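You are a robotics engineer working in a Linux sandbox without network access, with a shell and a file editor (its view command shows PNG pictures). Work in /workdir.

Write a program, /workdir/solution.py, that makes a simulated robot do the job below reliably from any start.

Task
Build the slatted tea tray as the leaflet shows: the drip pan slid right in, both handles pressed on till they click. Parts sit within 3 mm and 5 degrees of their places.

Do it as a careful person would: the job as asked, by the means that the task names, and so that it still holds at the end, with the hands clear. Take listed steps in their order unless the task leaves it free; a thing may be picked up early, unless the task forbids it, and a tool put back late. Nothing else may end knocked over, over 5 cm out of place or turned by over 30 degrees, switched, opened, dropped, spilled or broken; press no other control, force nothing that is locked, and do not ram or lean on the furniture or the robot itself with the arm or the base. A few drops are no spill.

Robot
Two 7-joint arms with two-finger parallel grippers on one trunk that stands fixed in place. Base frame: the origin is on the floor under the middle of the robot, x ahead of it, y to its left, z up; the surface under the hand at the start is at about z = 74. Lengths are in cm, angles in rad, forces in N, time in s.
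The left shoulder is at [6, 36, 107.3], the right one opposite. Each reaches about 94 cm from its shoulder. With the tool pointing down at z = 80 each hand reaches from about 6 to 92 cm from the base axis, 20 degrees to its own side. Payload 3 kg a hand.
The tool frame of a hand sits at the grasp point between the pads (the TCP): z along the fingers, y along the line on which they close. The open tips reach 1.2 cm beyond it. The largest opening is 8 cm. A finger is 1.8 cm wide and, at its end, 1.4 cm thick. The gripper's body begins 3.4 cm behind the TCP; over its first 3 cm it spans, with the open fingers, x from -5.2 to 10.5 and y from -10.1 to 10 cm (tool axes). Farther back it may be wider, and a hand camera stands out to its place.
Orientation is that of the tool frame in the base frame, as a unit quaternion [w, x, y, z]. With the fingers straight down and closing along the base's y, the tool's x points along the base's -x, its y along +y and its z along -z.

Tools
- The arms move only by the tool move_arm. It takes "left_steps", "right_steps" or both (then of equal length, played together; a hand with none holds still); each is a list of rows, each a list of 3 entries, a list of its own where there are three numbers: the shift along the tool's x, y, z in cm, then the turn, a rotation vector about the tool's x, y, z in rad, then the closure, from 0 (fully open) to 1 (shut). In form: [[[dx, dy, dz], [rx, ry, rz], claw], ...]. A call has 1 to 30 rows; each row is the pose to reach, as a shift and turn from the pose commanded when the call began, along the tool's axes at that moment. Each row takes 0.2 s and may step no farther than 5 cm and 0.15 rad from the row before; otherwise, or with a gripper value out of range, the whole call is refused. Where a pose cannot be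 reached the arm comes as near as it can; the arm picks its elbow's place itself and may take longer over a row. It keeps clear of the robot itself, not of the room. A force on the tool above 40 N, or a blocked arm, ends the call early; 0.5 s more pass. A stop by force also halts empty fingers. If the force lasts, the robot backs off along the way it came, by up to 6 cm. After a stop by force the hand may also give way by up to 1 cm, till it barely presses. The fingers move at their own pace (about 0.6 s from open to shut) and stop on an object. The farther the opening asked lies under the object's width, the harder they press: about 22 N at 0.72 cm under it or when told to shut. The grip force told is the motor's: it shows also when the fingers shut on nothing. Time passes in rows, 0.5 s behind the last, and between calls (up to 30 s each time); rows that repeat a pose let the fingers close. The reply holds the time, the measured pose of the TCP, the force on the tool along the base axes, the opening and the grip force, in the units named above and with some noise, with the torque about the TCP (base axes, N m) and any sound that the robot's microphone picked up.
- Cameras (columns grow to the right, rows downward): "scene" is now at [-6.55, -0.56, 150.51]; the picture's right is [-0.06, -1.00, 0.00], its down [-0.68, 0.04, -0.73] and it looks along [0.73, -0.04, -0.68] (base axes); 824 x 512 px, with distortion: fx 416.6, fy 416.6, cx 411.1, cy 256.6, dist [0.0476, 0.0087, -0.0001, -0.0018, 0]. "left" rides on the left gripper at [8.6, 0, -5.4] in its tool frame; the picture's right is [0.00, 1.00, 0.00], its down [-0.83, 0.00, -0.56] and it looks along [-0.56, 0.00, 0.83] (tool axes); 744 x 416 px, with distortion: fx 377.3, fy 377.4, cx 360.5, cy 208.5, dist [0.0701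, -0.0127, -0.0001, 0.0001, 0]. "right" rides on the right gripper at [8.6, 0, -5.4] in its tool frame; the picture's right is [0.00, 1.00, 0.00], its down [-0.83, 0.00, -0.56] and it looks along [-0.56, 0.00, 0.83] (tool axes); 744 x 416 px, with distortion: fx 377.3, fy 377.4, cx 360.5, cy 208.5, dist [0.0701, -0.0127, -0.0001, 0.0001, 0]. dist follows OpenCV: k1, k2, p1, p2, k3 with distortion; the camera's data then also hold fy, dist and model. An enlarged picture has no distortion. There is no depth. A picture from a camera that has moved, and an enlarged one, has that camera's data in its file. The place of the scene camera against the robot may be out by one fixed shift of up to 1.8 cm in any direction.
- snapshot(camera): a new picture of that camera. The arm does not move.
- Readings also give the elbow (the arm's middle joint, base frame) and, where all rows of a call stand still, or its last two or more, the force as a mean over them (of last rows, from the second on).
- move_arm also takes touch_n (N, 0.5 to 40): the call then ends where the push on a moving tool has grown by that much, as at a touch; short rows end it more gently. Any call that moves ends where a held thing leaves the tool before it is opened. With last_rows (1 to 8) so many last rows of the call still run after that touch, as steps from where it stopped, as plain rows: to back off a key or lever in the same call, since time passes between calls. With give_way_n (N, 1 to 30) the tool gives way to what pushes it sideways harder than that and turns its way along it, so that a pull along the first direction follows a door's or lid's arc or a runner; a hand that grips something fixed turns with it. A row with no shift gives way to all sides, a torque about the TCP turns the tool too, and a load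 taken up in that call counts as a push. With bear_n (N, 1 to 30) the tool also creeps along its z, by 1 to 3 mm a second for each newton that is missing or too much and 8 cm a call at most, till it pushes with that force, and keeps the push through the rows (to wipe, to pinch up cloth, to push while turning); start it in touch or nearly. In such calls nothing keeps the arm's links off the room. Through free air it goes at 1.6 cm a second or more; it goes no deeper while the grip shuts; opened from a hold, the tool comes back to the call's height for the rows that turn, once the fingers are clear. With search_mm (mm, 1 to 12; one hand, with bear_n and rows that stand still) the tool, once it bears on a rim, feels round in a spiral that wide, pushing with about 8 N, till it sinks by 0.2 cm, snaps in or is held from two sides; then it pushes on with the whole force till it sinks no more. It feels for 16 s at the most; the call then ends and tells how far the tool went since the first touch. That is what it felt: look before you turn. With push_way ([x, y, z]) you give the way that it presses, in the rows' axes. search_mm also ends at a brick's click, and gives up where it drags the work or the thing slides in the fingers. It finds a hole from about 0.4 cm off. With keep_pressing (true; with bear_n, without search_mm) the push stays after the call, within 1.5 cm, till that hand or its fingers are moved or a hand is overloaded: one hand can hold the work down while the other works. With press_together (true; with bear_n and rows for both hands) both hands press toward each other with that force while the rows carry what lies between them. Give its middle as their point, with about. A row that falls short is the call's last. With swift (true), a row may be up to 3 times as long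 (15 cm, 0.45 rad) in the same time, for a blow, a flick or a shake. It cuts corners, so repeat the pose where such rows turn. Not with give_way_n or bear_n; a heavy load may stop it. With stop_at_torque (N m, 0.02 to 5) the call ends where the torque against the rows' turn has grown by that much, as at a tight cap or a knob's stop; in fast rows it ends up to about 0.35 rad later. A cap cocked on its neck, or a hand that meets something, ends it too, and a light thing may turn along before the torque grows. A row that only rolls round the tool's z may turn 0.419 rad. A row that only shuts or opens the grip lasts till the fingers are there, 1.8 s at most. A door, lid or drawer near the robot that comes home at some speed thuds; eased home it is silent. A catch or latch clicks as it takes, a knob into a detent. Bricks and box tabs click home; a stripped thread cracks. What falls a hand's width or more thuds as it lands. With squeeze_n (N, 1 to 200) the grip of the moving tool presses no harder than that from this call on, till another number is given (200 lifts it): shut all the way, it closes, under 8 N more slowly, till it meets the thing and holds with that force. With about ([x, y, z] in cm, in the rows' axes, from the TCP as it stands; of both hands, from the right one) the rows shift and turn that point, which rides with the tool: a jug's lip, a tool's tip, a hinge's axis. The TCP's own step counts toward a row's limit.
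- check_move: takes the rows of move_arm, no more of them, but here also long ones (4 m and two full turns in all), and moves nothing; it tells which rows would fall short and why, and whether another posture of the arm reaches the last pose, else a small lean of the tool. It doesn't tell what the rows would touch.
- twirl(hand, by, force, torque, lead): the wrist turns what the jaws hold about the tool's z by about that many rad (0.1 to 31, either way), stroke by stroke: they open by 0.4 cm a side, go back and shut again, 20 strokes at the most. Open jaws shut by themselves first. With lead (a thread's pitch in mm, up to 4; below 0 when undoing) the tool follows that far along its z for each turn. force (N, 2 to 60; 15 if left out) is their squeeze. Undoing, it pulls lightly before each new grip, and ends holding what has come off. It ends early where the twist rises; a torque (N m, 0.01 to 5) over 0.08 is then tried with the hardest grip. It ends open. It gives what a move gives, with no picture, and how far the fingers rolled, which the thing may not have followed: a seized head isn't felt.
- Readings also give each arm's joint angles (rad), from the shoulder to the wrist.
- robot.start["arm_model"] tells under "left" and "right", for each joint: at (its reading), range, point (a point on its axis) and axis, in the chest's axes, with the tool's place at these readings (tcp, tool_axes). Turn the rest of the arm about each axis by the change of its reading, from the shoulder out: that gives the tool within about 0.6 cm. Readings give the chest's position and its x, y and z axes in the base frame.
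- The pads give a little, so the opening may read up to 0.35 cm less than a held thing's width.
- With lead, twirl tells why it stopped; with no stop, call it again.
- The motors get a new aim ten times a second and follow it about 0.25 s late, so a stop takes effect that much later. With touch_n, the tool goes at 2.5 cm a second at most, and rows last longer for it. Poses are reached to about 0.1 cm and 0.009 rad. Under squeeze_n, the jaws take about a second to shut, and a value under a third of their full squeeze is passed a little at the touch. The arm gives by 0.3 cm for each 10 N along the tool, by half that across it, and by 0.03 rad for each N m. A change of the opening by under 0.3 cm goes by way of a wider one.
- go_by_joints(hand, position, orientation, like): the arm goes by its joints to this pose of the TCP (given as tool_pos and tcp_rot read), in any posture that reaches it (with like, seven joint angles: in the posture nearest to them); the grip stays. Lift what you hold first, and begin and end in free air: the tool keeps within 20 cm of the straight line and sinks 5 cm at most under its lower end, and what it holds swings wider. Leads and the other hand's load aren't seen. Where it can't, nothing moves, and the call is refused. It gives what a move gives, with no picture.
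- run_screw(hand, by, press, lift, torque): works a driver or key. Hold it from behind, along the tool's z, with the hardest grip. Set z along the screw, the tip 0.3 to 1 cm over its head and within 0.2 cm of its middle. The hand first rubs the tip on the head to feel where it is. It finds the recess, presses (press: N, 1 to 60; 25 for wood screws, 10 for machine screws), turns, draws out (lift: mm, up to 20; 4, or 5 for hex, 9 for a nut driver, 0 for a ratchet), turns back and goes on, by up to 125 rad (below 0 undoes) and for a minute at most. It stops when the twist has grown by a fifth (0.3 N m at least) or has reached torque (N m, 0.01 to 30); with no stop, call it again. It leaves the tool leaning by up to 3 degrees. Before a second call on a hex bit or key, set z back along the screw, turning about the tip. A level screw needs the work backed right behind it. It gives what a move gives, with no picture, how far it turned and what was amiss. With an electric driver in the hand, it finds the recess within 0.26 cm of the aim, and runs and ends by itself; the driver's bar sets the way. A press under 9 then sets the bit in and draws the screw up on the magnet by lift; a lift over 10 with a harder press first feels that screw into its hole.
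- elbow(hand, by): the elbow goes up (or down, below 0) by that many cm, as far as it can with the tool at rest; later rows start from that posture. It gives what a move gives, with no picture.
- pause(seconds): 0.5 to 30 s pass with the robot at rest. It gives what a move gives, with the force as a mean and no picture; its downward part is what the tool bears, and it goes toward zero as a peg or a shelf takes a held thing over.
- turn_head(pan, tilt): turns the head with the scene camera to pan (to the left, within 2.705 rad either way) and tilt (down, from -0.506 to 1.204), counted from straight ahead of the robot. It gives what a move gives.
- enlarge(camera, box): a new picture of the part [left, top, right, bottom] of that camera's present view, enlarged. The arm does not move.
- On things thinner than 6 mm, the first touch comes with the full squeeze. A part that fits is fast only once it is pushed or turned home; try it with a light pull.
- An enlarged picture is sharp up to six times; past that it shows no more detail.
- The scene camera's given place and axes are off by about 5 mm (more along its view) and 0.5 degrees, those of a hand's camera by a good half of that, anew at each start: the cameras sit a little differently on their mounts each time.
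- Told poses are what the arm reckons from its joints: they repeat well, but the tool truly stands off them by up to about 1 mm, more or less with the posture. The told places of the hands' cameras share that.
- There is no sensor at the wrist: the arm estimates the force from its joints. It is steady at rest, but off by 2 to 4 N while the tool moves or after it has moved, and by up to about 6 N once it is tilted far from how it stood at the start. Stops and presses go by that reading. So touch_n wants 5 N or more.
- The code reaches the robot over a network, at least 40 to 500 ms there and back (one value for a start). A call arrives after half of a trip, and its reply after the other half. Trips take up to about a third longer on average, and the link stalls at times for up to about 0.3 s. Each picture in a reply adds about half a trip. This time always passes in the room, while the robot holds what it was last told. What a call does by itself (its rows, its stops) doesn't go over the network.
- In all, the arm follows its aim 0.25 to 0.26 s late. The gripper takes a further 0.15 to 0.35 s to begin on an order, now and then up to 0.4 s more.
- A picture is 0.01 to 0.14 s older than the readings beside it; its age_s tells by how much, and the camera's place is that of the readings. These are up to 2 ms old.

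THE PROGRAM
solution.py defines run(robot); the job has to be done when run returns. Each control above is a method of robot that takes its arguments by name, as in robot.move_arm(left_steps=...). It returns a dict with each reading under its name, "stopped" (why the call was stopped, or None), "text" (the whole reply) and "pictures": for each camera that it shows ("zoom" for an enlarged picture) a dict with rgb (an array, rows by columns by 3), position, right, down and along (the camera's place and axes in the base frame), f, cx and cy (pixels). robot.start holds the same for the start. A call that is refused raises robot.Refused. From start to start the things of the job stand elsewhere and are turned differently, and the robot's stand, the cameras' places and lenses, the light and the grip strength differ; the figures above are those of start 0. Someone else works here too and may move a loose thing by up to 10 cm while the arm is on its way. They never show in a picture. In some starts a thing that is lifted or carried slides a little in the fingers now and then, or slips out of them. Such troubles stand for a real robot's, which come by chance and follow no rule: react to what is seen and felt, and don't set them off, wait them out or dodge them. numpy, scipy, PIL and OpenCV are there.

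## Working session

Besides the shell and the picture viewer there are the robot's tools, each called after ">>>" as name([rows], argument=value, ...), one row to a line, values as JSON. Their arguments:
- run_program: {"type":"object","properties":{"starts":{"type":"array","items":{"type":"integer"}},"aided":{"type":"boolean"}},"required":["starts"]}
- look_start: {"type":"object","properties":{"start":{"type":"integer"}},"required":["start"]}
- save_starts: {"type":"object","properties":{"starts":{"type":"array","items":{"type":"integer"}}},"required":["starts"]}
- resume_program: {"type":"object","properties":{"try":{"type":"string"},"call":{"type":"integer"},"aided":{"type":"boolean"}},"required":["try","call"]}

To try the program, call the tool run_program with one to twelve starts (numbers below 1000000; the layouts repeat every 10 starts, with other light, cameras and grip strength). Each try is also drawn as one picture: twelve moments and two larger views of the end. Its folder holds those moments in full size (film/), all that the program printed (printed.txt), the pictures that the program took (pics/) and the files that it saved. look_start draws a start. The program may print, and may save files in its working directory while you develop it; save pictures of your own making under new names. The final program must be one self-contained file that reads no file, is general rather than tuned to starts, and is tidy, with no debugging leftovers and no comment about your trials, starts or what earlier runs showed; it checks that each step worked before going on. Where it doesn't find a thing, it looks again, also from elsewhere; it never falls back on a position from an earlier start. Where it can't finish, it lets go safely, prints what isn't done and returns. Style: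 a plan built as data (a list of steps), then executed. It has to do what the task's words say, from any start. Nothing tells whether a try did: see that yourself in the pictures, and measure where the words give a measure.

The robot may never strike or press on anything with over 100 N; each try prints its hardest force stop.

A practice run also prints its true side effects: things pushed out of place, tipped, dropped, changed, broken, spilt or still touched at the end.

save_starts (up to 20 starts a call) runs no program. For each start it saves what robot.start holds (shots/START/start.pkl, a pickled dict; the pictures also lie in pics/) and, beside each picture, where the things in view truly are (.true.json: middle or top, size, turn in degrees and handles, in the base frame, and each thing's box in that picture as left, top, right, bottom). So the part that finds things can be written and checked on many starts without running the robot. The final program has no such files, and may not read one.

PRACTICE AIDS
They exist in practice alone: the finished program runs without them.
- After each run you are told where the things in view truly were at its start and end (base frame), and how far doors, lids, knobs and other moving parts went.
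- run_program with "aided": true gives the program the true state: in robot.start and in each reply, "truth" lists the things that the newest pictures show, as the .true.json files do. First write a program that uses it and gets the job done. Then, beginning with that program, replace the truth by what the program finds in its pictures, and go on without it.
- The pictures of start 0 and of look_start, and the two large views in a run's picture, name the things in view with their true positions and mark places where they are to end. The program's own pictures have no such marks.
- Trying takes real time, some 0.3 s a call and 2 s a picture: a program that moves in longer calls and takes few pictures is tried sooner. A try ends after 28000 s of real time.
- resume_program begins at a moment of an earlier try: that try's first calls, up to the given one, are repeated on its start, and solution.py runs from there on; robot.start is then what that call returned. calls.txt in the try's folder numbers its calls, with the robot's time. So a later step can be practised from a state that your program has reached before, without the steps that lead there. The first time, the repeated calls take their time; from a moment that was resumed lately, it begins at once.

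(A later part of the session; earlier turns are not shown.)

```bash
cd /workdir && wc -l src/*.py && cat src/e_job.py
```

```text
  246 src/a_geometry.py
  471 src/b_vision.py
  197 src/c_arms.py
  277 src/d_table.py
  690 src/e_job.py
 1881 total


# ---------------------------------------------------------------- the job

FRAME_ROOM = box(-11.3, 11.3, -8.7, 8.7, 0, 0)
FINGER_ROOM = box(-13.6, 13.6, -13.0, 11.0, 0, 0)
PAN_ROOM = box(-9.4, 9.4, -28.5, -8.0, 0, 0)
DOOR_MARGIN = 13.7      # how far the hands keep from the table's right end
ATTEMPTS = 9


@dataclass(eq=False)
class Step:
    name: str
    kind: str
    seat: np.ndarray        # the part's place, in the frame's axes
    method: object


class Job:
    def __init__(self, robot, plan):
        self.link, self.plan, self.done = Link(robot), plan, []
        self.right, self.left = Arm(self.link, "right", Arm.ELBOW_IN), Arm(self.link, "left", Arm.ELBOW_OUT)
        self.arms = [self.right, self.left]
        self.level, self.scene_shift = 74.0, None
        self.frame = self.table = self.top = self.leaflet = self.zoom = None
        self.load = self.doubted = self.checked = None
        self.tipped = []        # parts of which a hand's camera has shown the face that they lie on
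        self.stroke = 1.7       # across a leaning slat; each time the other way
        self.dice = np.random.default_rng(0)

    @property
    def pending(self):
        return [step for step in self.plan if step not in self.done]

    @property
    def fitted(self):
        return [Part(step.kind, self.frame.pose @ step.seat) for step in self.done]

    def travel(self, arm, goal):
        for other in self.arms:
            if other is not arm:
                other.rest(self.level + TRAVEL_HEIGHT)
        arm.travel(goal, self.level + TRAVEL_HEIGHT)

    # -- looking

    def scene(self, pan=-0.13):
        """The whole table, seen by the head camera with the arms out of the way."""
        for arm in self.arms:
            arm.rest(self.level + TRAVEL_HEIGHT)
        if self.zoom is None:
            self.link.call("turn_head", pan=pan, tilt=0.72)
            wide = View(self.link.call("snapshot", camera="scene")["pictures"]["scene"])
            spots = wide.pixels(corners(box(50, 104, -62, 38, self.level, self.level)))
            self.zoom = np.r_[spots.min(0).clip(0), np.minimum(spots.max(0), wide.size - 1)].astype(int).tolist()
        picture = self.link.call("enlarge", camera="scene", box=self.zoom)["pictures"]["zoom"]
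        return Ground(View(picture, shift=self.scene_shift or (0.0, 0.0, 0.0)), self.level)

    def viewpoint(self, arm, target, twist, distance):
        """A pose from which the arm's camera looks at the target."""
        yaw = arm.bearing(target) - arm.outer * twist
        aim = rigid(*target[:3, 3], yaw=yaw) @ rigid(8.6 - 0.56 * distance, 0, 0.83 * distance - 5.4)
        return arm.within_reach(aim, 2.5)

    def look_at(self, arm, target, twist, distance):
        self.travel(arm, self.viewpoint(arm, target, twist, distance))
        return arm.look()

    def find_frame(self, ground):
        """The frame as the head camera shows it, or else as the hand cameras do from high up."""
        elsewhere = (Ground(self.look_at(arm, rigid(78.0, 18.0 * arm.outer, self.level), 0.0, 42.0), self.level)
                     for arm in self.arms)
        for ground in itertools.chain([ground], elsewhere):
            fits = [either_way(ground.view, Part("frame", pose), 3.0, rise=2.5) for pose in guess_frame(ground)]
            for frame, like in sorted(fits, key=lambda fit: -fit[1].score):
                if like.fit > 0.55:
                    return frame.at(at_height(frame.pose, self.level))
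        raise Trouble("the frame is not to be seen")

    def get_bearings(self):
        """Find the frame, and learn from it the table's height and how the cameras sit."""
        ground, arm = self.scene(), self.right
        rough = self.find_frame(ground)
        views = [self.look_at(arm, raised(rough.pose, 3.0), 0.0, 30.0)]
        frame, like = either_way(views[0], rough, 4.0, rise=1.0)
        if like.fit < 0.5:
            raise Trouble("the frame is no longer where it was")
        self.level = self.touch_frame(frame.at(at_height(frame.pose, self.level)))
        arm.set_opening(WIDEST)
        across = wrap(2 * (arm.twist(frame.pose) + 90.0)) / 2
        views += [self.look_at(arm, raised(frame.pose, 3.0), twist, 25.0) for twist in (-80.0, across, 80.0, 160.0)]
        frame = slot_side([ground.view, *views], frame)
        self.frame = frame = self.learn_mount(arm, views, frame.at(at_height(frame.pose, self.level)))
        self.learn_mount(self.left, [self.look_at(self.left, raised(frame.pose, 3.0), twist, 28.0)
                                     for twist in (-70.0, 0.0, 70.0)], frame)
        ground = self.scene()
        rough, like = fit_lying(ground.view, frame, 4.0, turn=3.0, rise=3.0)
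        shifted = rigid(*(frame.pose - rough.pose)[:3, 3]) @ ground.view.pose
        if like.fit < 0.55 or np.linalg.norm(frame.pose - rough.pose) > 4.0:
            raise Trouble("the head camera and the hand camera do not agree")
        values = adjust([ground.view], frame.shape, lambda view, v: inv(rigid(*v) @ shifted) @ frame.pose,
                        [1.5, 1.0, 1.5], reaches=(5, 4, 3, 2, 2))
        self.scene_shift = tuple(values + (shifted - ground.view.told)[:3, 3])

    @staticmethod
    def learn_mount(arm, views, frame):
        mount, frame = calibrate(views, frame)
        for view in views:
            view.pose = view.told @ mount
        if any(like.count > 200 and like.edges < 0.55 for like in (likeness(v, frame.shape, frame.pose) for v in views)):
            raise Trouble(f"the {arm.side} camera's views of the frame do not agree")
        arm.mount = mount
        return frame

    def touch_frame(self, frame):
        """The table's height, felt with the fingertips on the nearest wall of the frame."""
        arm = self.right
        spots = [frame.pose @ rigid(x, y, WALL_TOP + TIP, yaw=yaw) for x in (-6.0, 0.0, 6.0) for y in (-7.4, 7.4)
                 for yaw in (0, 180)]
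        spots += [frame.pose @ rigid(x, y, WALL_TOP + TIP, yaw=yaw) for x in (-9.9, 9.9) for y in (-6.6, 6.6)
                  for yaw in (90, 270)]
        spot = max(spots, key=lambda pose: min(arm.slack(pose), 4.0) - 0.01 * abs(arm.twist(pose)))
        height = self.tap(spot, 6.0, 1.0) if arm.manages(spot) else spot[Z, 3]
        if height is None:
            raise Trouble("the fingertips did not meet the frame")
        return height - TIP - WALL_TOP

    def tap(self, spot, force, depth):
        """Bring the shut fingertips down on a spot; gives the TCP's height where they met that force, if they did."""
        arm = self.right
        arm.set_opening(0.0)
        self.travel(arm, raised(spot, 1.6))
        height = arm.pose[Z, 3] if arm.feel(raised(spot, -depth), pace=0.15, touch_n=force) else None
        arm.move(raised(spot, 3.0))
        return height

    def locate_frame(self, view, within, extra=()):
        blockers = [*extra, *(part.solid() for part in self.fitted)]
        frame, like = fit_lying(view, self.frame, within, blockers, turn=3.0 * within)
        if like.edges < 0.55:
            raise Trouble("the frame is not where it was")
        self.frame = frame

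    def survey(self):
        """See afresh where the frame and the loose parts lie."""
        ground = self.scene()
        try:
            self.locate_frame(ground.view, 1.5)
        except Trouble:
            pose = self.find_frame(ground).pose
            self.frame = Part("frame", pose @ rigid(yaw=180 * (turn_between(pose, self.frame.pose) > 90)))
            self.locate_frame(ground.view, 2.0)
        loose = find_loose(ground, collections.Counter(step.kind for step in self.pending), [self.frame, *self.fitted])
        loose = [next((known for known in self.tipped if known.resembles(part, 2.5)), part) for part in loose
                 if not (self.doubted and self.doubted.resembles(part, 1.5))]
        self.tipped, self.doubted = [part for part in loose if part in self.tipped], None
        if self.top is None:
            self.top, self.leaflet = ground.top_and_leaflet([self.frame, *loose])
            self.right.door = self.left.door = ground.y[self.top].min() + DOOR_MARGIN
        self.table = Table(ground, self.top, self.leaflet, self.frame, self.fitted, loose)

    def missing(self):
        """The kinds of the parts that are neither fitted nor seen on the table."""
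        return collections.Counter(s.kind for s in self.pending) - collections.Counter(p.kind for p in self.table.loose)

    # -- picking up and putting down

    def pick(self, arm, part, grip):
        """Take the part after a last look at it."""
        self.approach(arm, part, grip)
        self.doubted = part
        others = [other.solid() for other in [self.frame, *self.fitted] if part.kind != "frame"]
        seen, like = any_side_up(arm.look(), part, others)
        self.tipped = [known for known in self.tipped if known is not part]
        if like.fit < (0.5 if part.kind == "frame" or seen.roll else 0.6):
            raise Trouble(f"the {part.kind} is no longer where it was")
        turn = turn_between(seen.pose, part.pose)
        if turn > 90 and seen.shape.period == 180:
            seen, turn = seen.at(seen.pose @ rigid(yaw=180)), 180 - turn
        if seen.roll != part.roll or turn > 90:
            self.tipped, self.doubted = [seen, *self.tipped], None
            raise Trouble(f"the {part.kind} lies on another face than it seemed to")
        self.grasp(arm, seen, grip)
        self.load = Move(part, seen.pose, arm, grip)

    def approach(self, arm, part, grip):
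        arm.set_opening(grip.opening)
        self.travel(arm, arm.within_reach(raised(part.pose @ grip.taking, 7.5)))

    def grasp(self, arm, part, grip, doubt=0.0):
        goal = part.pose @ grip.taking
        arm.move(raised(goal, 2.6))
        arm.move(goal, pace=0.6, touch_n=10.0)
        arm.shut_on(grip.width, doubt)
        self.load = self.doubted = None

    def convey(self, arm, part, grip, goal):
        """Carry the held part to the goal, no higher than it takes to pass over what lies on the way."""
        start, end = arm.aim, goal @ grip.held
        rise = (end - start)[Z, 3]
        points = np.r_[hand_points(2.0), carry(inv(grip.held), underside(
            part.shape.bounds + [[-0.5, -0.5, 0], [0.5, 0.5, 0]], 0.9))]
        middle, routes = inv(grip.held) @ rigid(*part.shape.bounds.mean(0)), []
        for bow, pivot in itertools.product((0.0, 4.0, 8.0, 12.0), (middle, np.eye(4))):
            way = np.array([start, *arm.line(start, raised(end, -rise), 2.0, pivot, bow)])
            lifts = ndimage.maximum_filter1d(1.2 - self.table.clearance(carry(way, points), part), 3).clip(min(rise, 0))
            lifts[-1] = max(lifts[-1], rise)
            routes.append((lifts.max() + 0.4 * bow, way, lifts))
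        _, way, lifts = min(routes, key=lambda route: route[0])
        rows = np.arange(len(way))
        way = [raised(pose, lift) for pose, lift in zip(way, (lifts - 2.0 * np.abs(rows[:, None] - rows)).max(1))]
        arm.arrive(end, arm.play(arm.line(start, way[0], 1.2) + way[1:] + arm.line(way[-1], end, 1.2)))

    def put_down(self, move, drop=1.0):
        """Carry the held part to its place, lower it by drop, and draw the fingers off it."""
        arm, goal = move.arm, move.goal @ move.grip.held
        self.convey(arm, move.part, move.grip, raised(move.goal, drop))
        arm.feel(goal, pace=0.3, touch_n=10.0)
        arm.open(move.grip.opening)

    def shift(self, move):
        print(f"moving the {move.part.kind} with the {move.arm.side} hand")
        self.pick(move.arm, move.part, move.grip)
        self.put_down(move)
        if move.part.kind == "frame":
            self.frame = Part("frame", move.goal)
        elif move.part.roll:
            self.tipped.append(move.part.at(move.goal))
        self.survey()

    def set_upright(self, move, after):
        if blockers := [part for part in self.table.loose if part is not move.part and after.overlaps(part, 0.6)]:
            return self.set_aside(blockers, self.table.ground.cells(after.outline(1.5)))
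        print(f"rolling the {move.part.kind} back")
        arm = move.arm
        self.pick(arm, move.part, move.grip)
        if after.kind == "handle":
            self.put_down(move, 3.0)
        else:
            self.convey(arm, move.part, move.grip, raised(after.pose, 11.0))
            self.put_down(move, 11.0)
        self.tipped += [after] * (after.roll > 0)
        arm.move(raised(arm.aim @ rigid(z=4.0), -0.8), pace=0.6)
        arm.travel(arm.ready, arm.ready[Z, 3])
        self.survey()

    def let_go(self):
        """Put what is held on the table, or else lower it where it is, and lift the hands clear."""
        for arm in self.arms:
            if arm.held_width and self.load:
                back, self.load = self.load, None
                fresh = back if back.part.kind in ("frame", "pan") else self.table.free_place(back.part, [arm], grips=[back.grip])
                with contextlib.suppress(Trouble):
                    self.put_down(fresh if fresh.grip else back)
                if arm.held_width:
                    arm.feel(at_height(arm.aim, self.level + 2.0), touch_n=8.0)
            if not arm.resting:
                arm.open(min(arm.width + 0.8, WIDEST))
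                arm.feel(arm.aim @ rigid(z=4.0), pace=1.0)

    def push(self, parts):
        """Push one of the parts, which no grip can take as they lie, with the fingertips; or else the frame off it."""
        ways = [way for part in parts for way in self.table.pushes(part, self.arms, self.dice)]
        if not ways and any(part.overlaps(self.frame, 6.0) for part in parts):
            parts, ways = [self.frame], list(self.table.pushes(self.table.frame, self.arms, self.dice))
        if not ways:
            raise Trouble(f"the {parts[0].kind} cannot be moved from where it lies")
        _, (arm, start, end) = min(ways, key=lambda way: way[0])
        print(f"pushing the {parts[0].kind} with the {arm.side} hand")
        arm.set_opening(0.0)
        self.travel(arm, arm.within_reach(raised(start, 4.0)))
        arm.feel(start, pace=0.3, touch_n=6.0)
        arm.feel(at_height(end, arm.aim[Z, 3]), pace=0.6, touch_n=15.0)
        arm.feel(rigid(*(0.08 * (start - end)[:3, 3])) @ arm.aim @ rigid(z=2.5), pace=1.0)
        self.survey()

    def set_aside(self, parts, keep_free=False):
        """Take whichever of the parts is easiest to move to free ground."""
        move = min((self.table.free_place(part, self.arms, keep_free) for part in parts), key=lambda move: move.cost)
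        if move.grip:
            self.shift(move)
        else:
            self.push(parts)

    def fetch(self, kind):
        """A part of this kind that lies upright and handy for the right hand, and the grips for it."""
        for _ in range(8):
            parts = sorted((part for part in self.table.loose if part.kind == kind),
< truncated lines 297-398 >
...=y, z=z) @ held

        arm.move(at(-15.2, -0.1), at(-13.2, 0.4), at(-12.0, 0.15), pace=0.3, touch_n=12.0)
        arm.move(at(-3.6, 0.1), pace=0.6, touch_n=12.0)
        arm.open(2.6)
        self.pinch_home()

    def draw_out(self, pan, way):
        """Pull a pan that has stuck in the slot straight back."""
        arm = self.right
        for grip in self.table.usable(arm, pan, PANEL_GRIPS)[:1]:
            self.pick(arm, pan, grip)
            self.load = None
            arm.feel(rigid(*(-way * pan.pose[:3, Y])) @ raised(arm.aim, 0.5), pace=0.6, touch_n=15.0)
            arm.open(grip.opening)
            self.survey()

    def view_slot(self, within):
        view = self.look_at(self.right, self.frame.pose @ rigid(y=-4.0, z=3.0), 0.0, 24.0)
        self.locate_frame(view, within)
        return view

    def pinch_home(self):
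        """Squeeze the pan's front against the frame's wall, which takes it right in."""
        arm = self.right
        self.view_slot(2.0)
        pinch = max((self.frame.pose @ grip.held for grip in PINCHES),
                    key=lambda pose: min(arm.slack(pose), 4.0) - 0.02 * abs(arm.twist(pose)))
        wide = rigid(*(-1.9 * self.frame.pose[:3, Y])) @ pinch
        arm.set_opening(WIDEST)
        self.travel(arm, raised(wide, 4.5))
        arm.move(wide, pinch, pace=0.6, touch_n=12.0)
        arm.shut_on(2.4)
        arm.open(4.2)

    def lower_in(self, step):
        """A bearer goes in by one corner first, which finds the pocket's end and side for it."""
        arm = self.right
        self.stand_frame([FRAME_ROOM, FINGER_ROOM], self.laying_costs)
        seat, held = self.bring(step, rigid(x=-4.0, z=7.0))
        rim, side = WALL_TOP - POCKET_FLOOR, np.sign(arm.outward(seat) @ seat[:3, Y])

        def at(x, y, z, roll, pitch):
            corner = tilted((-9.69, -0.65 * side, 0), roll=roll * side, pitch=pitch)
            return seat @ rigid(x, y * side, rim + z) @ corner @ held

        arm.move(at(0.2, 0.25, 4.4, 0, 0), at(0.2, 0.25, 1.6, 15, -2.5), at(0.2, 0.25, 0.5, 15, -2.5), pace=1.0)
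        arm.move(at(0.2, 0.25, -0.28, 15, -2.5), at(-0.16, 0.25, -0.28, 15, -2.5), at(-0.16, 0.25, -0.28, 15, 0),
                 at(-0.16, -0.15, -0.32, 15, 0), at(-0.16, -0.22, -0.4, 0, 0), pace=0.15)
        arm.feel(at(-0.14, -0.2, -rim - 0.1, 0, 0), pace=0.3, touch_n=8.0)
        arm.open(2.2)

    def lay_in(self, step):
        """A slat is held by its very top, so that the fingers have room to open once it is felt to be in its notches."""
        arm = self.right
        self.stand_frame([FRAME_ROOM, FINGER_ROOM], self.laying_costs)
        seat, held = self.bring(step, rigid(x=-1.0, z=5.5))
        inward = np.sign((self.frame.pose - seat)[:3, 3] @ seat[:3, Y])
        clear = SLAT_HEIGHT + 0.08 + TIP - held[Z, 3]

        def at(x, y, z, pitch=0.0):
            return seat @ rigid(x, y * inward, z) @ tilted((-6.7, 0, 0), pitch=pitch) @ held

        arm.move(at(0.28, 0, 3.6, -3.5), at(0.28, 0, 2.1, -3.5), pace=1.0)
        arm.move(at(0.28, 0, 1.2, -3.5), at(-0.14, 0, 1.2, -3.5), at(-0.14, 0, 1.05), pace=0.15)
        for y in (0.0, 0.16, -0.16, 0.0, 0.3, -0.3):
            arm.move(at(-0.06, y, 1.05), pace=0.15)
            arm.feel(at(-0.06, y, 0.3), pace=0.12, touch_n=6.0)
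            print("moving: peck", y, numbers(inv(at(0, 0, 0)) @ arm.pose), clear)
            if (arm.pose - at(0, 0, 0.56))[Z, 3] < 0:
                arm.move(at(-0.06, y, clear), pace=0.15)
                return arm.open(1.65)
            arm.move(at(-0.06, y, 1.05), pace=0.3)
        raise Trouble("it does not go into its notches")

    def press_on(self, step):
        """A handle is felt onto its dowels and pressed till it clicks."""
        arm = self.right
        self.stand_frame([FRAME_ROOM, FINGER_ROOM], self.laying_costs)
        seat, held = self.bring(step, rigid(x=-1.0, z=4.5))
        arm.move(raised(seat, 2.5) @ held, raised(seat, 1.4) @ held, pace=0.6)
        snaps = self.link.snaps
        arm.play([arm.aim], bear_n=20.0, search_mm=4.0)
        if self.link.snaps == snaps and np.linalg.norm((arm.pose - seat @ held)[:3, 3]) > 0.45:
            raise Trouble("it has missed its dowels")
        arm.open(2.6)

    def over(self, place, z, x=0.0):
        """The right hand's pose with its fingertips at that point over a place."""
        hands = (place @ rigid(x, 0.0, z + TIP, yaw=yaw) for yaw in (0, 180))
        return min(hands, key=lambda hand: abs(self.right.twist(hand) - 30))

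    def press(self, step, x=0.0):
        self.tap(self.over(self.frame.pose @ step.seat, HANDLE_HEIGHT, x), 22.0, 1.2)

    def click_home(self, step):
        """Press with the fingertips on handles that sit in place, till each of them has been heard to hold."""
        handles = [other for other in (step, *self.done) if other.kind == "handle"]
        for handle, x in itertools.product(handles, (0.0, -1.5, 1.5)):
            if self.link.snaps - self.link.pops < len(handles):
                self.press(handle, x)
        if self.link.snaps - self.link.pops < len(handles):
            raise Trouble("it has not clicked home")

    def offset(self, view, step):
        """How far a view shows the step's part from its seat, and how well it shows it."""
        seat, shape = self.frame.pose @ step.seat, SHAPES[step.kind]
        others = [part.solid() for part in [self.frame, *self.fitted] if not np.allclose(part.pose, seat)]
        pose = refine(view, shape, seat, {X: 0.2, Y: 0.1, Z: 0.2, PITCH: 1.0, YAW: 0.7}, others)
        return numbers(inv(seat) @ pose), likeness(view, shape, pose, others)

    def sits(self, step):
        """Whether a picture, taken from the side, shows the step's part in its seat."""
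        arm, seat = self.right, self.frame.pose @ step.seat
        side = np.sign((self.frame.pose - seat)[:3, 3] @ seat[:3, Y]) * (-1 if step.kind == "pan" else 1)
        along = arm.aim if apart(arm.aim, seat) < 3.0 and not arm.resting else self.over(seat, 0.0)
        twist = arm.twist(along)
        if along is arm.aim:
            arm.move(raised(arm.aim, 4.0))
        arm.set_opening(WIDEST)
        view = self.look_at(arm, seat @ rigid(y=7.0 * side, z=1.0), twist, 22.0)
        self.locate_frame(view, 1.0, [(seat, SHAPES[step.kind].boxes)])
        off, like = self.offset(view, step)
        print("moving:", step.name, off.round(2), round(float(like.edges), 2))
        return max(like.edges, like.fit) > 0.62 and np.abs(off[:ROLL]).max() < 0.27 and np.abs(off[ROLL:]).max() < 2.5

    def recheck(self):
        """If the frame has been moved or meddled with since the last step, see that all is still in place in it."""
        pose = self.frame.pose
        if self.checked is None or apart(pose, self.checked) > 2.0 or turn_between(pose, self.checked) > 6.0:
            for step in self.done:
                if not self.sits(step):
                    self.done.remove(step)
                    raise Trouble(f"the {step.name} has come out of its place")
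            self.checked = self.frame.pose

    def tick_off(self, step):
        self.click_home(step)
        self.done.append(step)
        if self.checked is not None or len(self.done) == 1:
            self.checked = self.frame.pose
        self.table.update(self.frame, self.fitted)

    # -- parts that have gone astray

    def pan_in_slot(self):
        view = self.view_slot(2.0)
        fits = [fit_lying(view, Part("pan", self.frame.pose @ rigid(y=-out) @ PAN_SEAT), 1.6, [self.frame.solid()])
                for out in (0.0, 3.0, 6.0, 9.0)]
        pan, like = max(fits, key=lambda fit: fit[1].score)
        return [pan] if like.score > 0.6 else []

    def hunt(self, kind):
        """Look from several sides where the head camera shows unexplained wood, and where it cannot see."""
        table, colour, known = self.table, SHAPES[kind].colour, [self.frame, *self.fitted, *self.table.loose]
        scene = Clues(table.ground.view, colour, known, self.level)
        spots = table.over((*Ground.LOW, self.level + 1.0), (*Ground.HIGH, self.level + 7.5), 0.6)
        spots = spots[scene.at(spots) > 0.8]
        places = [self.frame.pose[:3, 3] + (x, 0.0, 3.0) for x in (0.0, 12.0)]
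        if len(spots) > 30:
            places.insert(0, spots[np.argmax(spatial.KDTree(spots).query_ball_point(spots, 6.0, return_length=True))])
        for place in places:
            arm = self.left if place[Y] > 8.0 else self.right
            arm.set_opening(WIDEST)
            views = [self.look_at(arm, rigid(*place), twist, 26.0) for twist in (-75.0, 0.0, 75.0, 150.0)]
            clues = [scene, *(Clues(view, colour, known, self.level) for view in views)]
            spots = table.over((*place[:2] - 15.0, self.level + 0.6), (*place[:2] + 15.0, self.level + 11.0), 0.5)
            stray, merit = find_stray(clues, kind, spots)
            print("moving: stray", place, stray and (stray.roll, numbers(stray.pose)), merit)
            if merit > 0.3:
                ways = [stray.pose @ rigid(yaw=yaw) for yaw in ((0, 180) if kind == "pan" else (0,))]
                return stray.at(max(ways, key=lambda pose: sum(likeness(v, stray.shape, pose).edges for v in views)))
        return None

    def skim(self, slat, in_notches=False):
        """Pinch what stands proud of the frame of a slat that has sunk into it.

        One that leans a little in its notches is stood up by that and drops in. One that leans too far to be pinched
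        is rolled with a stroke across it. Any other is laid on the table.
        """
        arm = self.right
        hand = self.over(rigid(*slat.pose[:2, 3], self.level, yaw=heading(slat.pose)), WALL_TOP + 0.08)
        arm.set_opening(3.8)
        self.travel(arm, raised(hand, 2.5))
        arm.feel(hand, pace=0.3, touch_n=8.0)
        arm.open(0.0)
        if arm.width < 0.9:
            self.stroke = -self.stroke
            arm.feel(hand @ rigid(y=self.stroke), pace=0.15, touch_n=20.0)
        elif in_notches and arm.width < 1.36:
            arm.open(arm.width + 0.45)
        else:
            arm.held_width, held = arm.width, inv(slat.pose) @ hand
            arm.move(raised(hand, 2.5), pace=0.5)
            self.load = Move(slat.at(raised(slat.pose, 2.5)), slat.pose, arm, Grip(held, held, 1.6, 2.8, 0.0))
            self.let_go()

    def settle(self, step):
        """Help a part that is all but in place."""
        if step.kind == "handle":
            self.press(step)
        else:
            self.skim(Part(step.kind, self.frame.pose @ step.seat), in_notches=True)
        if not self.sits(step):
            raise Trouble(f"the {step.name} does not settle")
        self.tick_off(step)

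    def take_up(self, stray):
        """Lay a stray part in the open."""
        print(f"taking up the stray {stray.kind}")
        lacking, on_frame = self.missing()[stray.kind], stray.overlaps(self.frame)
        grips = stray_grips(stray, (0.3, 0.65, 1.0) if on_frame else (0.3, 0.65), self.dice)
        move = self.table.free_place(stray, self.arms, grips=grips)
        _, _, z, _, pitch, _ = numbers(inv(self.frame.pose) @ stray.pose)
        if on_frame:
            self.checked = None
        # The dark slats leave the fingers no room beside a pale one.
        cramped = stray.kind == "pale slat" or stray.kind == "dark slat" and not move.grip
        if cramped and on_frame and POCKET_FLOOR < z < WALL_TOP - 0.5 and abs(pitch) < 8.0:
            self.skim(stray)
        elif move.grip:
            self.approach(move.arm, stray, move.grip)
            self.grasp(move.arm, stray, move.grip, doubt=0.7)
            self.put_down(move)
            self.tipped += [stray.at(move.goal)] * (stray.roll > 0)
        else:
            self.push([stray])
        self.survey()
        if self.missing()[stray.kind] >= lacking:
            raise Trouble(f"the stray {stray.kind} does not lie in the open yet")

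    def retrieve(self, kind):
        """Go after a part that the head camera does not make out."""
        if kind == "pan" and (pans := self.pan_in_slot()):
            self.table.loose += pans
        elif stray := self.hunt(kind):
            for step in (step for step in self.pending if step.kind == kind and kind not in ("pan", "bearer")):
                off = numbers(inv(self.frame.pose @ step.seat) @ stray.pose)
                if not stray.roll and (np.abs([*off[:YAW], wrap(2 * off[YAW]) / 2]) < (0.5, 0.45, 1.1, 1, 6, 5)).all():
                    return self.settle(step)
            self.take_up(stray)

    def take_stock(self):
        """With the hands free, see where everything lies, and go after the parts that are missing."""
        self.let_go()
        if self.scene_shift is None:
            self.get_bearings()
        self.survey()
        while self.pending and self.pending[0].kind in self.missing() and self.sits(self.pending[0]):
            self.tick_off(self.pending[0])
        for kind in SHAPES:
            for _ in range(self.missing()[kind]):
                if kind in self.missing():
                    self.retrieve(kind)

    def execute(self):
        """Work through the plan. After a trouble, take stock and go on with the first step that is not done."""
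        troubles, afresh = collections.Counter(), True
        while self.pending and troubles[step := self.pending[0]] < ATTEMPTS:
            try:
                if afresh:
                    self.take_stock()
                if step in self.pending:
                    step.method(self, step)
                    if not self.sits(step):
                        raise Trouble("it does not sit in its place")
                    self.tick_off(step)
                afresh = False
            except Trouble as trouble:
                print(f"{step.name}: {trouble}")
                troubles[step] += 1
                afresh = True

    def finish(self):
        """Leave the hands clear, and tell what is not done."""
        with contextlib.suppress(Trouble):
            self.let_go()
            for arm in self.arms:
                arm.rest(self.level + TRAVEL_HEIGHT)
        print("Not done: " + ", ".join(step.name for step in self.pending) if self.pending else "The tray is built.")


SLAT_LEVEL = POCKET_FLOOR + NOTCH_FLOOR
PLAN = [
    Step("drip pan", "pan", PAN_SEAT, Job.slide_in),
    Step("back bearer", "bearer", rigid(y=BEARER_Y, z=POCKET_FLOOR), Job.lower_in),
    Step("front bearer", "bearer", rigid(y=-BEARER_Y, z=POCKET_FLOOR), Job.lower_in),
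    *(Step(f"{kind} in notch {k + 1}", kind, rigid(x=NOTCH_X[k], z=SLAT_LEVEL, yaw=90), Job.lay_in)
      for kind, notches in (("dark slat", (0, 2, 4)), ("pale slat", (1, 3, 5))) for k in notches),
    Step("left handle", "handle", rigid(x=-DOWEL_X, z=WALL_TOP, yaw=90), Job.press_on),
    Step("right handle", "handle", rigid(x=DOWEL_X, z=WALL_TOP, yaw=90), Job.press_on),
]


def run(robot):
    job = Job(robot, PLAN)
    try:
        job.execute()
    finally:
        job.finish()
```

```bash
cd /workdir && cat src/d_table.py
```

```text
# ---------------------------------------------------------------- where to grip and where to put things

@dataclass(eq=False)
class Grip:
    """A way to hold a part: the hand's pose in the part's axes, as it comes to it and as it holds it."""
    taking: np.ndarray
    held: np.ndarray
    width: float
    opening: float
    cost: float


def grips_at(spot, width, opening, cost=0.0, pitches=(0,), rolls=(0,)):
    """Grips with the fingertips at the spot, either way round, upright or leaning."""
    return [Grip(spot @ rigid(yaw=yaw, pitch=pitch, roll=roll) @ rigid(z=TIP),
                 spot @ rigid(yaw=yaw, pitch=pitch) @ rigid(z=TIP),
                 width, opening, cost + abs(pitch) / 20 + abs(roll) / 15)
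            for yaw in (0, 180) for pitch in pitches for roll in rolls]


def bar_grips(tips, width, offsets=(), pitches=(0,), cost=0.0, rolls=(0, -9, 9)):
    return [grip for x in (0.0, *offsets, *np.negative(offsets))
            for grip in grips_at(rigid(x=x, z=tips), width, 2.6, cost + abs(x) / 5, pitches, rolls)]


PAN_SEAT = rigid(y=-8.6, z=FLOOR_TOP)
PAN_START = rigid(y=-16.6) @ PAN_SEAT
KNOB_SIDE, SLAT_TIPS, FRAME_TOLL = 2.2, 1.15, 1.2
LEANS = 0, -10, 10, -18, 18, 26, 33
STROKE = 7.5            # how far the fingertips go in a push
PANEL_GRIPS = [grip for x in (-KNOB_SIDE, KNOB_SIDE) for grip in grips_at(rigid(x=x, z=0.6), 1.2, 2.6)]
PINCHES = [grip for x in (-KNOB_SIDE, KNOB_SIDE) for grip in grips_at(rigid(x, -8.0, 1.9), 2.4, 4.2)]
BACK_WALL, FRONT_WALL = (grips_at(rigid(y=y, z=3.25), 1.2, 3.2) for y in (7.4, -7.4))
FITTING_GRIPS = {
    "pan": [grip for grip in PANEL_GRIPS if inv(grip.held)[X, 3] < 0],
    "bearer": bar_grips(0.65, 1.3),
    "dark slat": bar_grips(SLAT_TIPS, 1.3, rolls=(0,)),
    "pale slat": bar_grips(SLAT_TIPS, 1.3, rolls=(0,)),
    "handle": bar_grips(1.7, 1.4),
}
SLAT_GRIPS = (bar_grips(0.35, 1.3, (2.0,), cost=-0.2) + bar_grips(0.7, 1.3, (2.0, 4.0, 5.5), LEANS)
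              + bar_grips(0.95, 1.3, (2.0, 4.0, 5.5), cost=1.5))
SHIFTING_GRIPS = {
    "pan": PANEL_GRIPS + [grip for spot in (rigid(y=15.15), rigid(7.8, 6.0, yaw=90), rigid(-7.8, 6.0, yaw=90))
                          for grip in grips_at(raised(spot, 0.45), 0.3, 2.4, 1.0)],
    "bearer": bar_grips(0.65, 1.3, (2.8, 5.6), LEANS) + bar_grips(1.0, 1.3, (2.8, 5.6), cost=1.5),
    "dark slat": SLAT_GRIPS,
    "pale slat": SLAT_GRIPS,
    "handle": bar_grips(1.7, 1.4, (), LEANS),
}


@functools.cache
def shifting_grips(kind, roll):
    """Grips for moving a part; of those for a tipped part, the first is the one for rolling it back."""
    if not roll:
        return SHIFTING_GRIPS[kind]
    (_, near, _), (end, far, _) = around(SHAPES[kind].rolled(roll).coloured[:1 if kind == "handle" else None])
    places, play = ((0.0,), 0.7) if kind == "handle" else ((1.1 - end, -2.8, 0.0, 2.8, end - 1.1), 1.1)
    grips = [grip for x in places
             for grip in grips_at(rigid(x, (near + far) / 2, 0.45), far - near, far - near + play, 0.5, LEANS)]
    if kind == "handle":
        grips.insert(0, grips_at(rigid(0.0, (near + far) / 2, 0.55, yaw=90), 2 * end, WIDEST, pitches=(-20,))[0])
    grips[0].cost = 0.0
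    return grips


def stray_grips(part, heights, dice):
    """Wide grips for a part whose pose is known only roughly; the dice keep a failed one from being tried for ever."""
    if part.kind == "pan":
        return [grip for x in (-KNOB_SIDE, KNOB_SIDE) for grip in grips_at(rigid(x=x, z=1.0), 1.2, 3.2)]
    bar = part.shape.coloured[0]
    slant, reach = numbers(part.pose)[PITCH], 0.0 if part.kind == "handle" else bar[1, X] - 1.2
    return [grip for x in np.unique(np.linspace(-reach, reach, 9))
            for z, opening, roll in itertools.product(heights, (3.6, 2.7), (0, -15, 15))
            for grip in grips_at(rigid(x, bar[:, Y].mean(), bar[0, Z] + z), 1.7, opening,
                                 abs(x) / 3 + 4 * z + 3.6 - opening + dice.uniform(0.0, 0.8),
                                 {0, -18, 18, slant / 2, -slant / 2}, (roll,))]


@dataclass
class Move:
    """One part carried from where it lies to a new place on the table."""
    part: Part
    goal: np.ndarray
    arm: Arm = None
    grip: Grip = None
    cost: float = np.inf


class Table:
    """What lies where, as last seen."""

    def __init__(self, ground, top, leaflet, frame, fitted, loose):
        self.ground, self.top, self.leaflet = ground, top, ndimage.binary_dilation(leaflet, iterations=9)
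        self.frame, self.fitted, self.loose = frame, fitted, loose
        self.front = np.median(ground.x[top.argmax(0), 0][top.any(0)])
        self.unknown = ground.other_wood([frame, *fitted, *loose]) & ndimage.binary_erosion(top, iterations=4)
        self.inland = ndimage.distance_transform_edt(top) * ground.STEP
        self._heights = {}

    def update(self, frame, fitted):
        """Take note of a part that has been fitted since the table was seen."""
        self.frame, self.fitted, self._heights = frame, fitted, {}

    def heights(self, without=None):
        """A map of the z that a hand has to stay above, were that part not there."""
        if without not in self._heights:
            gone = [without, *(self.fitted if without is self.frame else ())]
            card = 2.5 * ndimage.distance_transform_edt(self.leaflet) * self.ground.STEP
            heights = self.ground.level + card - 40.0 * (self.ground.x < self.front - 0.7)
            for part in (part for part in [self.frame, *self.fitted, *self.loose] if part not in gone):
                for block in part.shape.boxes:
                    points = carry(part.pose, corners(block + [[-0.25, -0.25, 0], [0.25, 0.25, 0]]))
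                    heights = np.maximum(heights, points[:, Z].max() * self.ground.cells(hull(points)))
            self._heights[without] = heights
        return self._heights[without]

    def clearance(self, points, without=None):
        return (points[..., Z] - self.ground.under(self.heights(without), points)).min(-1)

    def has_room(self, hands, opening, part=None):
        return self.clearance(carry(hands, hand_points(opening)), part) > 0.15

    def usable(self, arm, part, grips):
        """The grips by which the arm can take the part as it lies, best first."""
        hands = ((grip, part.pose @ grip.taking) for grip in sorted(grips, key=lambda grip: grip.cost))
        return [grip for grip, hand in hands if arm.manages(hand) and self.has_room(hand, grip.opening, part)]

    def places(self, step, turn, x=None):
        """Poses all over the part of the table that the hands reach."""
        x, y, yaw = np.mgrid[x or slice(55, 86, step), -52:30:step, 0:360:turn].reshape(3, -1)
        return stack_of(np.c_[x, y, np.full(len(x), self.ground.level), 0 * x, 0 * x, yaw])

    def over(self, low, high, step):
        """Points in a box over the table at which a stray part could be."""
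        points = np.mgrid[tuple(slice(a, b, step) for a, b in zip(low, high))].reshape(3, -1).T
        return points[self.ground.under(self.top & ~self.leaflet, points)]

    def gaps(self, part, keep_free=False):
        """A map of how far the nearest other thing is."""
        taken = (self.heights(part) > self.ground.level) | self.unknown | keep_free
        return ndimage.distance_transform_edt(~taken) * self.ground.STEP

    def best_move(self, part, goals, costs, arms, grips):
        """The cheapest way to take the part to one of the goals with one grip."""
        best, order = Move(part, None), np.argsort(costs)
        goals, costs = goals[order], costs[order]
        for arm in arms:
            for grip in self.usable(arm, part, grips):
                hands = goals[costs + grip.cost < best.cost] @ grip.held
                body = carry(hands, corners(hand_boxes(0.0)[-1]))
                managed = np.flatnonzero(arm.manages(hands, 1.2) & (self.clearance(body, part) > 0))
                batches = (managed[first:first + 300] for first in range(0, len(managed), 300))
                roomy = (k for batch in batches for k in batch[self.has_room(hands[batch], grip.opening, part)])
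                for k in itertools.islice(roomy, 1):
                    best = Move(part, goals[k], arm, grip, costs[k] + grip.cost)
        return best

    def quarter_turn(self, part, arm):
        """A move that rolls a tipped part back till it falls onto its next face, and the part as it will then lie.

        The hand ends with its wrist on the inner side, which keeps the elbow in. With a bar it ends level, so beyond
        the table's front edge; a handle is held by its ends. Loose parts may have to make way.
        """
        after, grips = Part(part.kind, None, part.roll - 90), shifting_grips(part.kind, part.roll)
        if part.kind == "handle":
            short, grips, inland, sideways = 40.0 if after.roll else 10.0, grips[:1], (6.0, 16.0, 2.0), 0.8
        else:
            short, inland, sideways = 12.0, (3.0, 6.1, 0.5), -0.1
        places = self.places(2.0, 10.0, slice(self.front + inland[0], self.front + inland[1], inland[2]))
        places = places[(np.abs(places[:, Y, 3] + 4.0) < 13.0) & (places[:, Y, Y] * arm.outer < -sideways)]
        points = carry(places, underside(after.shape.bounds, 1.5))
        gap = self.ground.under(self.gaps(part), points).min(1)
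        lift = 0.12 + after.shape.bounds[1, Y] * np.sin(np.radians(short))
        rolling = rigid(z=lift, roll=short) @ after.shape.upright @ inv(part.shape.upright)
        costs = (0.6 * np.maximum(3.0 - gap, 0) + 4.0 * (gap < 1.0) + 0.05 * np.abs(places[:, Y, 3] + 4.0)
                 + 1.5 * np.maximum(self.front + 4.5 - places[:, X, 3], 0.0))
        fits = ~self.ground.under(self.ground.cells(self.frame.outline(1.5)), points).any(1)
        move = self.best_move(part, places[fits] @ rolling, costs[fits], [arm], grips)
        return move, move.grip and after.at(move.goal @ inv(rolling))

    def pushes(self, part, arms, dice):
        """Ways to push the part toward open ground within reach, each with its cost.

        A way is an arm and the poses from which and to which its shut fingers go: behind the part, or behind the
        near wall of a hollow one.
        """
        middle, size = part.shape.body.mean(0), np.ptp(part.shape.body, axis=0)
        body = underside(hand_boxes(0.0)[-1], 0.9)
        asides, pitches, yaws = np.transpose(list(itertools.product(
            (0.0, -0.33, 0.33, -0.42, 0.42), (0, -15, 26, 38, 48), range(0, 360, 15))))
        hollow = part.kind == "pan" or part is self.frame and len(self.fitted) < 2
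        tips = 3.8 if part is self.frame else 0.5
        fixed = self.leaflet | self.ground.cells(self.frame.outline(-0.3)) & (part is not self.frame)
        for (axis, other), sign in itertools.product(((X, Y), (Y, X)), (1, -1)):
            way = sign * part.pose[:3, axis]
            poses = np.array([rigid(*(share * STROKE * way)) @ part.pose for share in (0.3, 0.6, 0.9)])
            swept = carry(poses, underside(part.shape.body, 1.0))
            if self.ground.under(self.inland, carry(poses[-1], [middle])) < 4.0:
                continue
            cost = (20.0 * self.ground.under(fixed, swept).mean()
                    + 0.5 * max(0.0, 5.0 - self.ground.under(self.gaps(part), swept[-1]).min())
                    + 0.5 * max(0.0, 6.0 - max(arm.slack(poses[-1]) for arm in arms)))
            spots = np.zeros((len(yaws), 6))
            spots[:, other] = middle[other] + asides * max(size[other], 2.7)
            spots[:, axis] = middle[axis] + sign * (size[axis] / 2 - 3.3 if hollow else -size[axis] / 2 - 2.0)
            spots[:, Z], spots[:, PITCH], spots[:, YAW] = tips + np.sin(np.radians(np.abs(pitches))), pitches, yaws
            starts = part.pose @ stack_of(spots) @ rigid(z=TIP)
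            hands = np.array([rigid(*(share * STROKE * way)) @ starts for share in (0.0, 0.5, 1.0)])
            costs = cost + np.abs(asides) + np.abs(pitches) / 40 + dice.uniform(0.0, 1.0) + dice.uniform(0.0, 0.5, len(yaws))
            for arm in arms:
                roomy = (k for k in sorted(np.flatnonzero(arm.manages(hands, 0.3).all(0)), key=lambda k: costs[k])
                         if self.has_room(hands[:, k], 0.0, part).all() and self.clearance(carry(starts[k], body)) > 0)
                for k in itertools.islice(roomy, 1):
                    yield costs[k], (arm, hands[0, k], hands[-1, k])

    def free_place(self, part, arms, keep_free=False, grips=None):
        """A move of the part to free ground, if possible where the first of the arms can grip it for fitting."""
        gaps, goals = self.gaps(part, keep_free), self.places(1.5, 15.0)
        goals = goals[(self.ground.under(np.minimum(gaps, self.inland), goals[:, :3, 3]) > 2.4)
                      & ((apart(goals, part.pose) > 2.0) | (turn_between(goals, part.pose) > 20.0))]
        points = carry(goals, underside(part.shape.bounds, 1.5))
        gap, edge = (self.ground.under(cells, points).min(1) for cells in (gaps, self.inland))
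        fits = (gap > 1.2) & (edge > 1.0)
        goals, gap, edge = goals[fits], gap[fits], edge[fits]
        handy = np.zeros(len(goals), bool)
        wanted = shifting_grips(part.kind, part.roll) if part.roll else FITTING_GRIPS[part.kind]
        for grip in (grip for grip in wanted if not grip.cost):
            managed = arms[0].manages(goals @ grip.held, 2.2) & ~handy
            handy[managed] = self.has_room(goals[managed] @ grip.held, grip.opening + 1.0, part)
        costs = (0.02 * apart(goals, part.pose) + 0.004 * turn_between(goals, part.pose) + by_the_door(goals)
                 + 0.6 * np.maximum(3.8 - gap, 0) + 0.3 * np.maximum(4.0 - edge, 0)
                 + ~handy * (5.0 + 0.2 * np.maximum(5.0 - arms[0].slack(goals), 0)))
        return self.best_move(part, goals, costs, arms, grips or shifting_grips(part.kind, part.roll))

    def frame_site(self, arms, grips, room, costs_at):
        """Where the frame should stand: its move there, and the loose parts that lie in its room.

        room: boxes in the frame's axes that have to be free; costs_at(poses, strict) rates each
        pose for the work that is to be done there.
        """
        marks = np.zeros(self.top.shape, int)
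        for bit, part in enumerate(self.loose):
            marks |= self.ground.cells(part.outline()) * (1 << bit)
        sound = ndimage.binary_erosion(self.top, iterations=8) & ~self.leaflet
        pan = sum(1 << bit for bit, part in enumerate(self.loose) if part.kind == "pan")
        tolls = [1.5 if any(self.usable(arm, part, shifting_grips(part.kind, part.roll)) for arm in arms) else 20.0
                 for part in self.loose]

        def rate(poses, strict):
            costs = costs_at(poses, strict)
            poses, costs = poses[np.isfinite(costs)], costs[np.isfinite(costs)]
            grown = 0.8 * strict * np.array([[-1, -1, 0], [1, 1, 0]])
            under = [carry(poses, underside(block + grown, 1.2)) for block in room]
            met = [np.bitwise_or.reduce(self.ground.under(marks, points), axis=1) for points in under]
            costs = costs + np.where(self.ground.under(sound, under[0]).all(1) & (met[0] & pan == 0), 0, np.inf)
            met = np.bitwise_or.reduce(met) & ~pan
            blockers = met[:, None] >> np.arange(len(self.loose)) & 1
            return poses, costs + blockers @ tolls, blockers

        _, staying, blockers = rate(self.frame.pose[None], False)
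        move = Move(self.frame, self.frame.pose, cost=min(staying, default=np.inf))
        if grips and move.cost > FRAME_TOLL:
            poses, costs, in_the_way = rate(self.places(1.5, 10.0), True)
            costs += FRAME_TOLL + 0.01 * apart(poses, self.frame.pose) + 0.002 * turn_between(poses, self.frame.pose)
            other = self.best_move(self.frame, poses, costs, arms[:1], grips)
            if other.cost < move.cost:
                move, blockers = other, in_the_way[(poses == other.goal).all((1, 2))]
        return move, [part for row in blockers[:1] for part, met in zip(self.loose, row) if met]


def by_the_door(hands):
    """A cost for work far to the right, where the forearm comes close to the door post."""
    return 0.15 * np.maximum(-38.0 - hands[..., Y, 3], 0.0)
```

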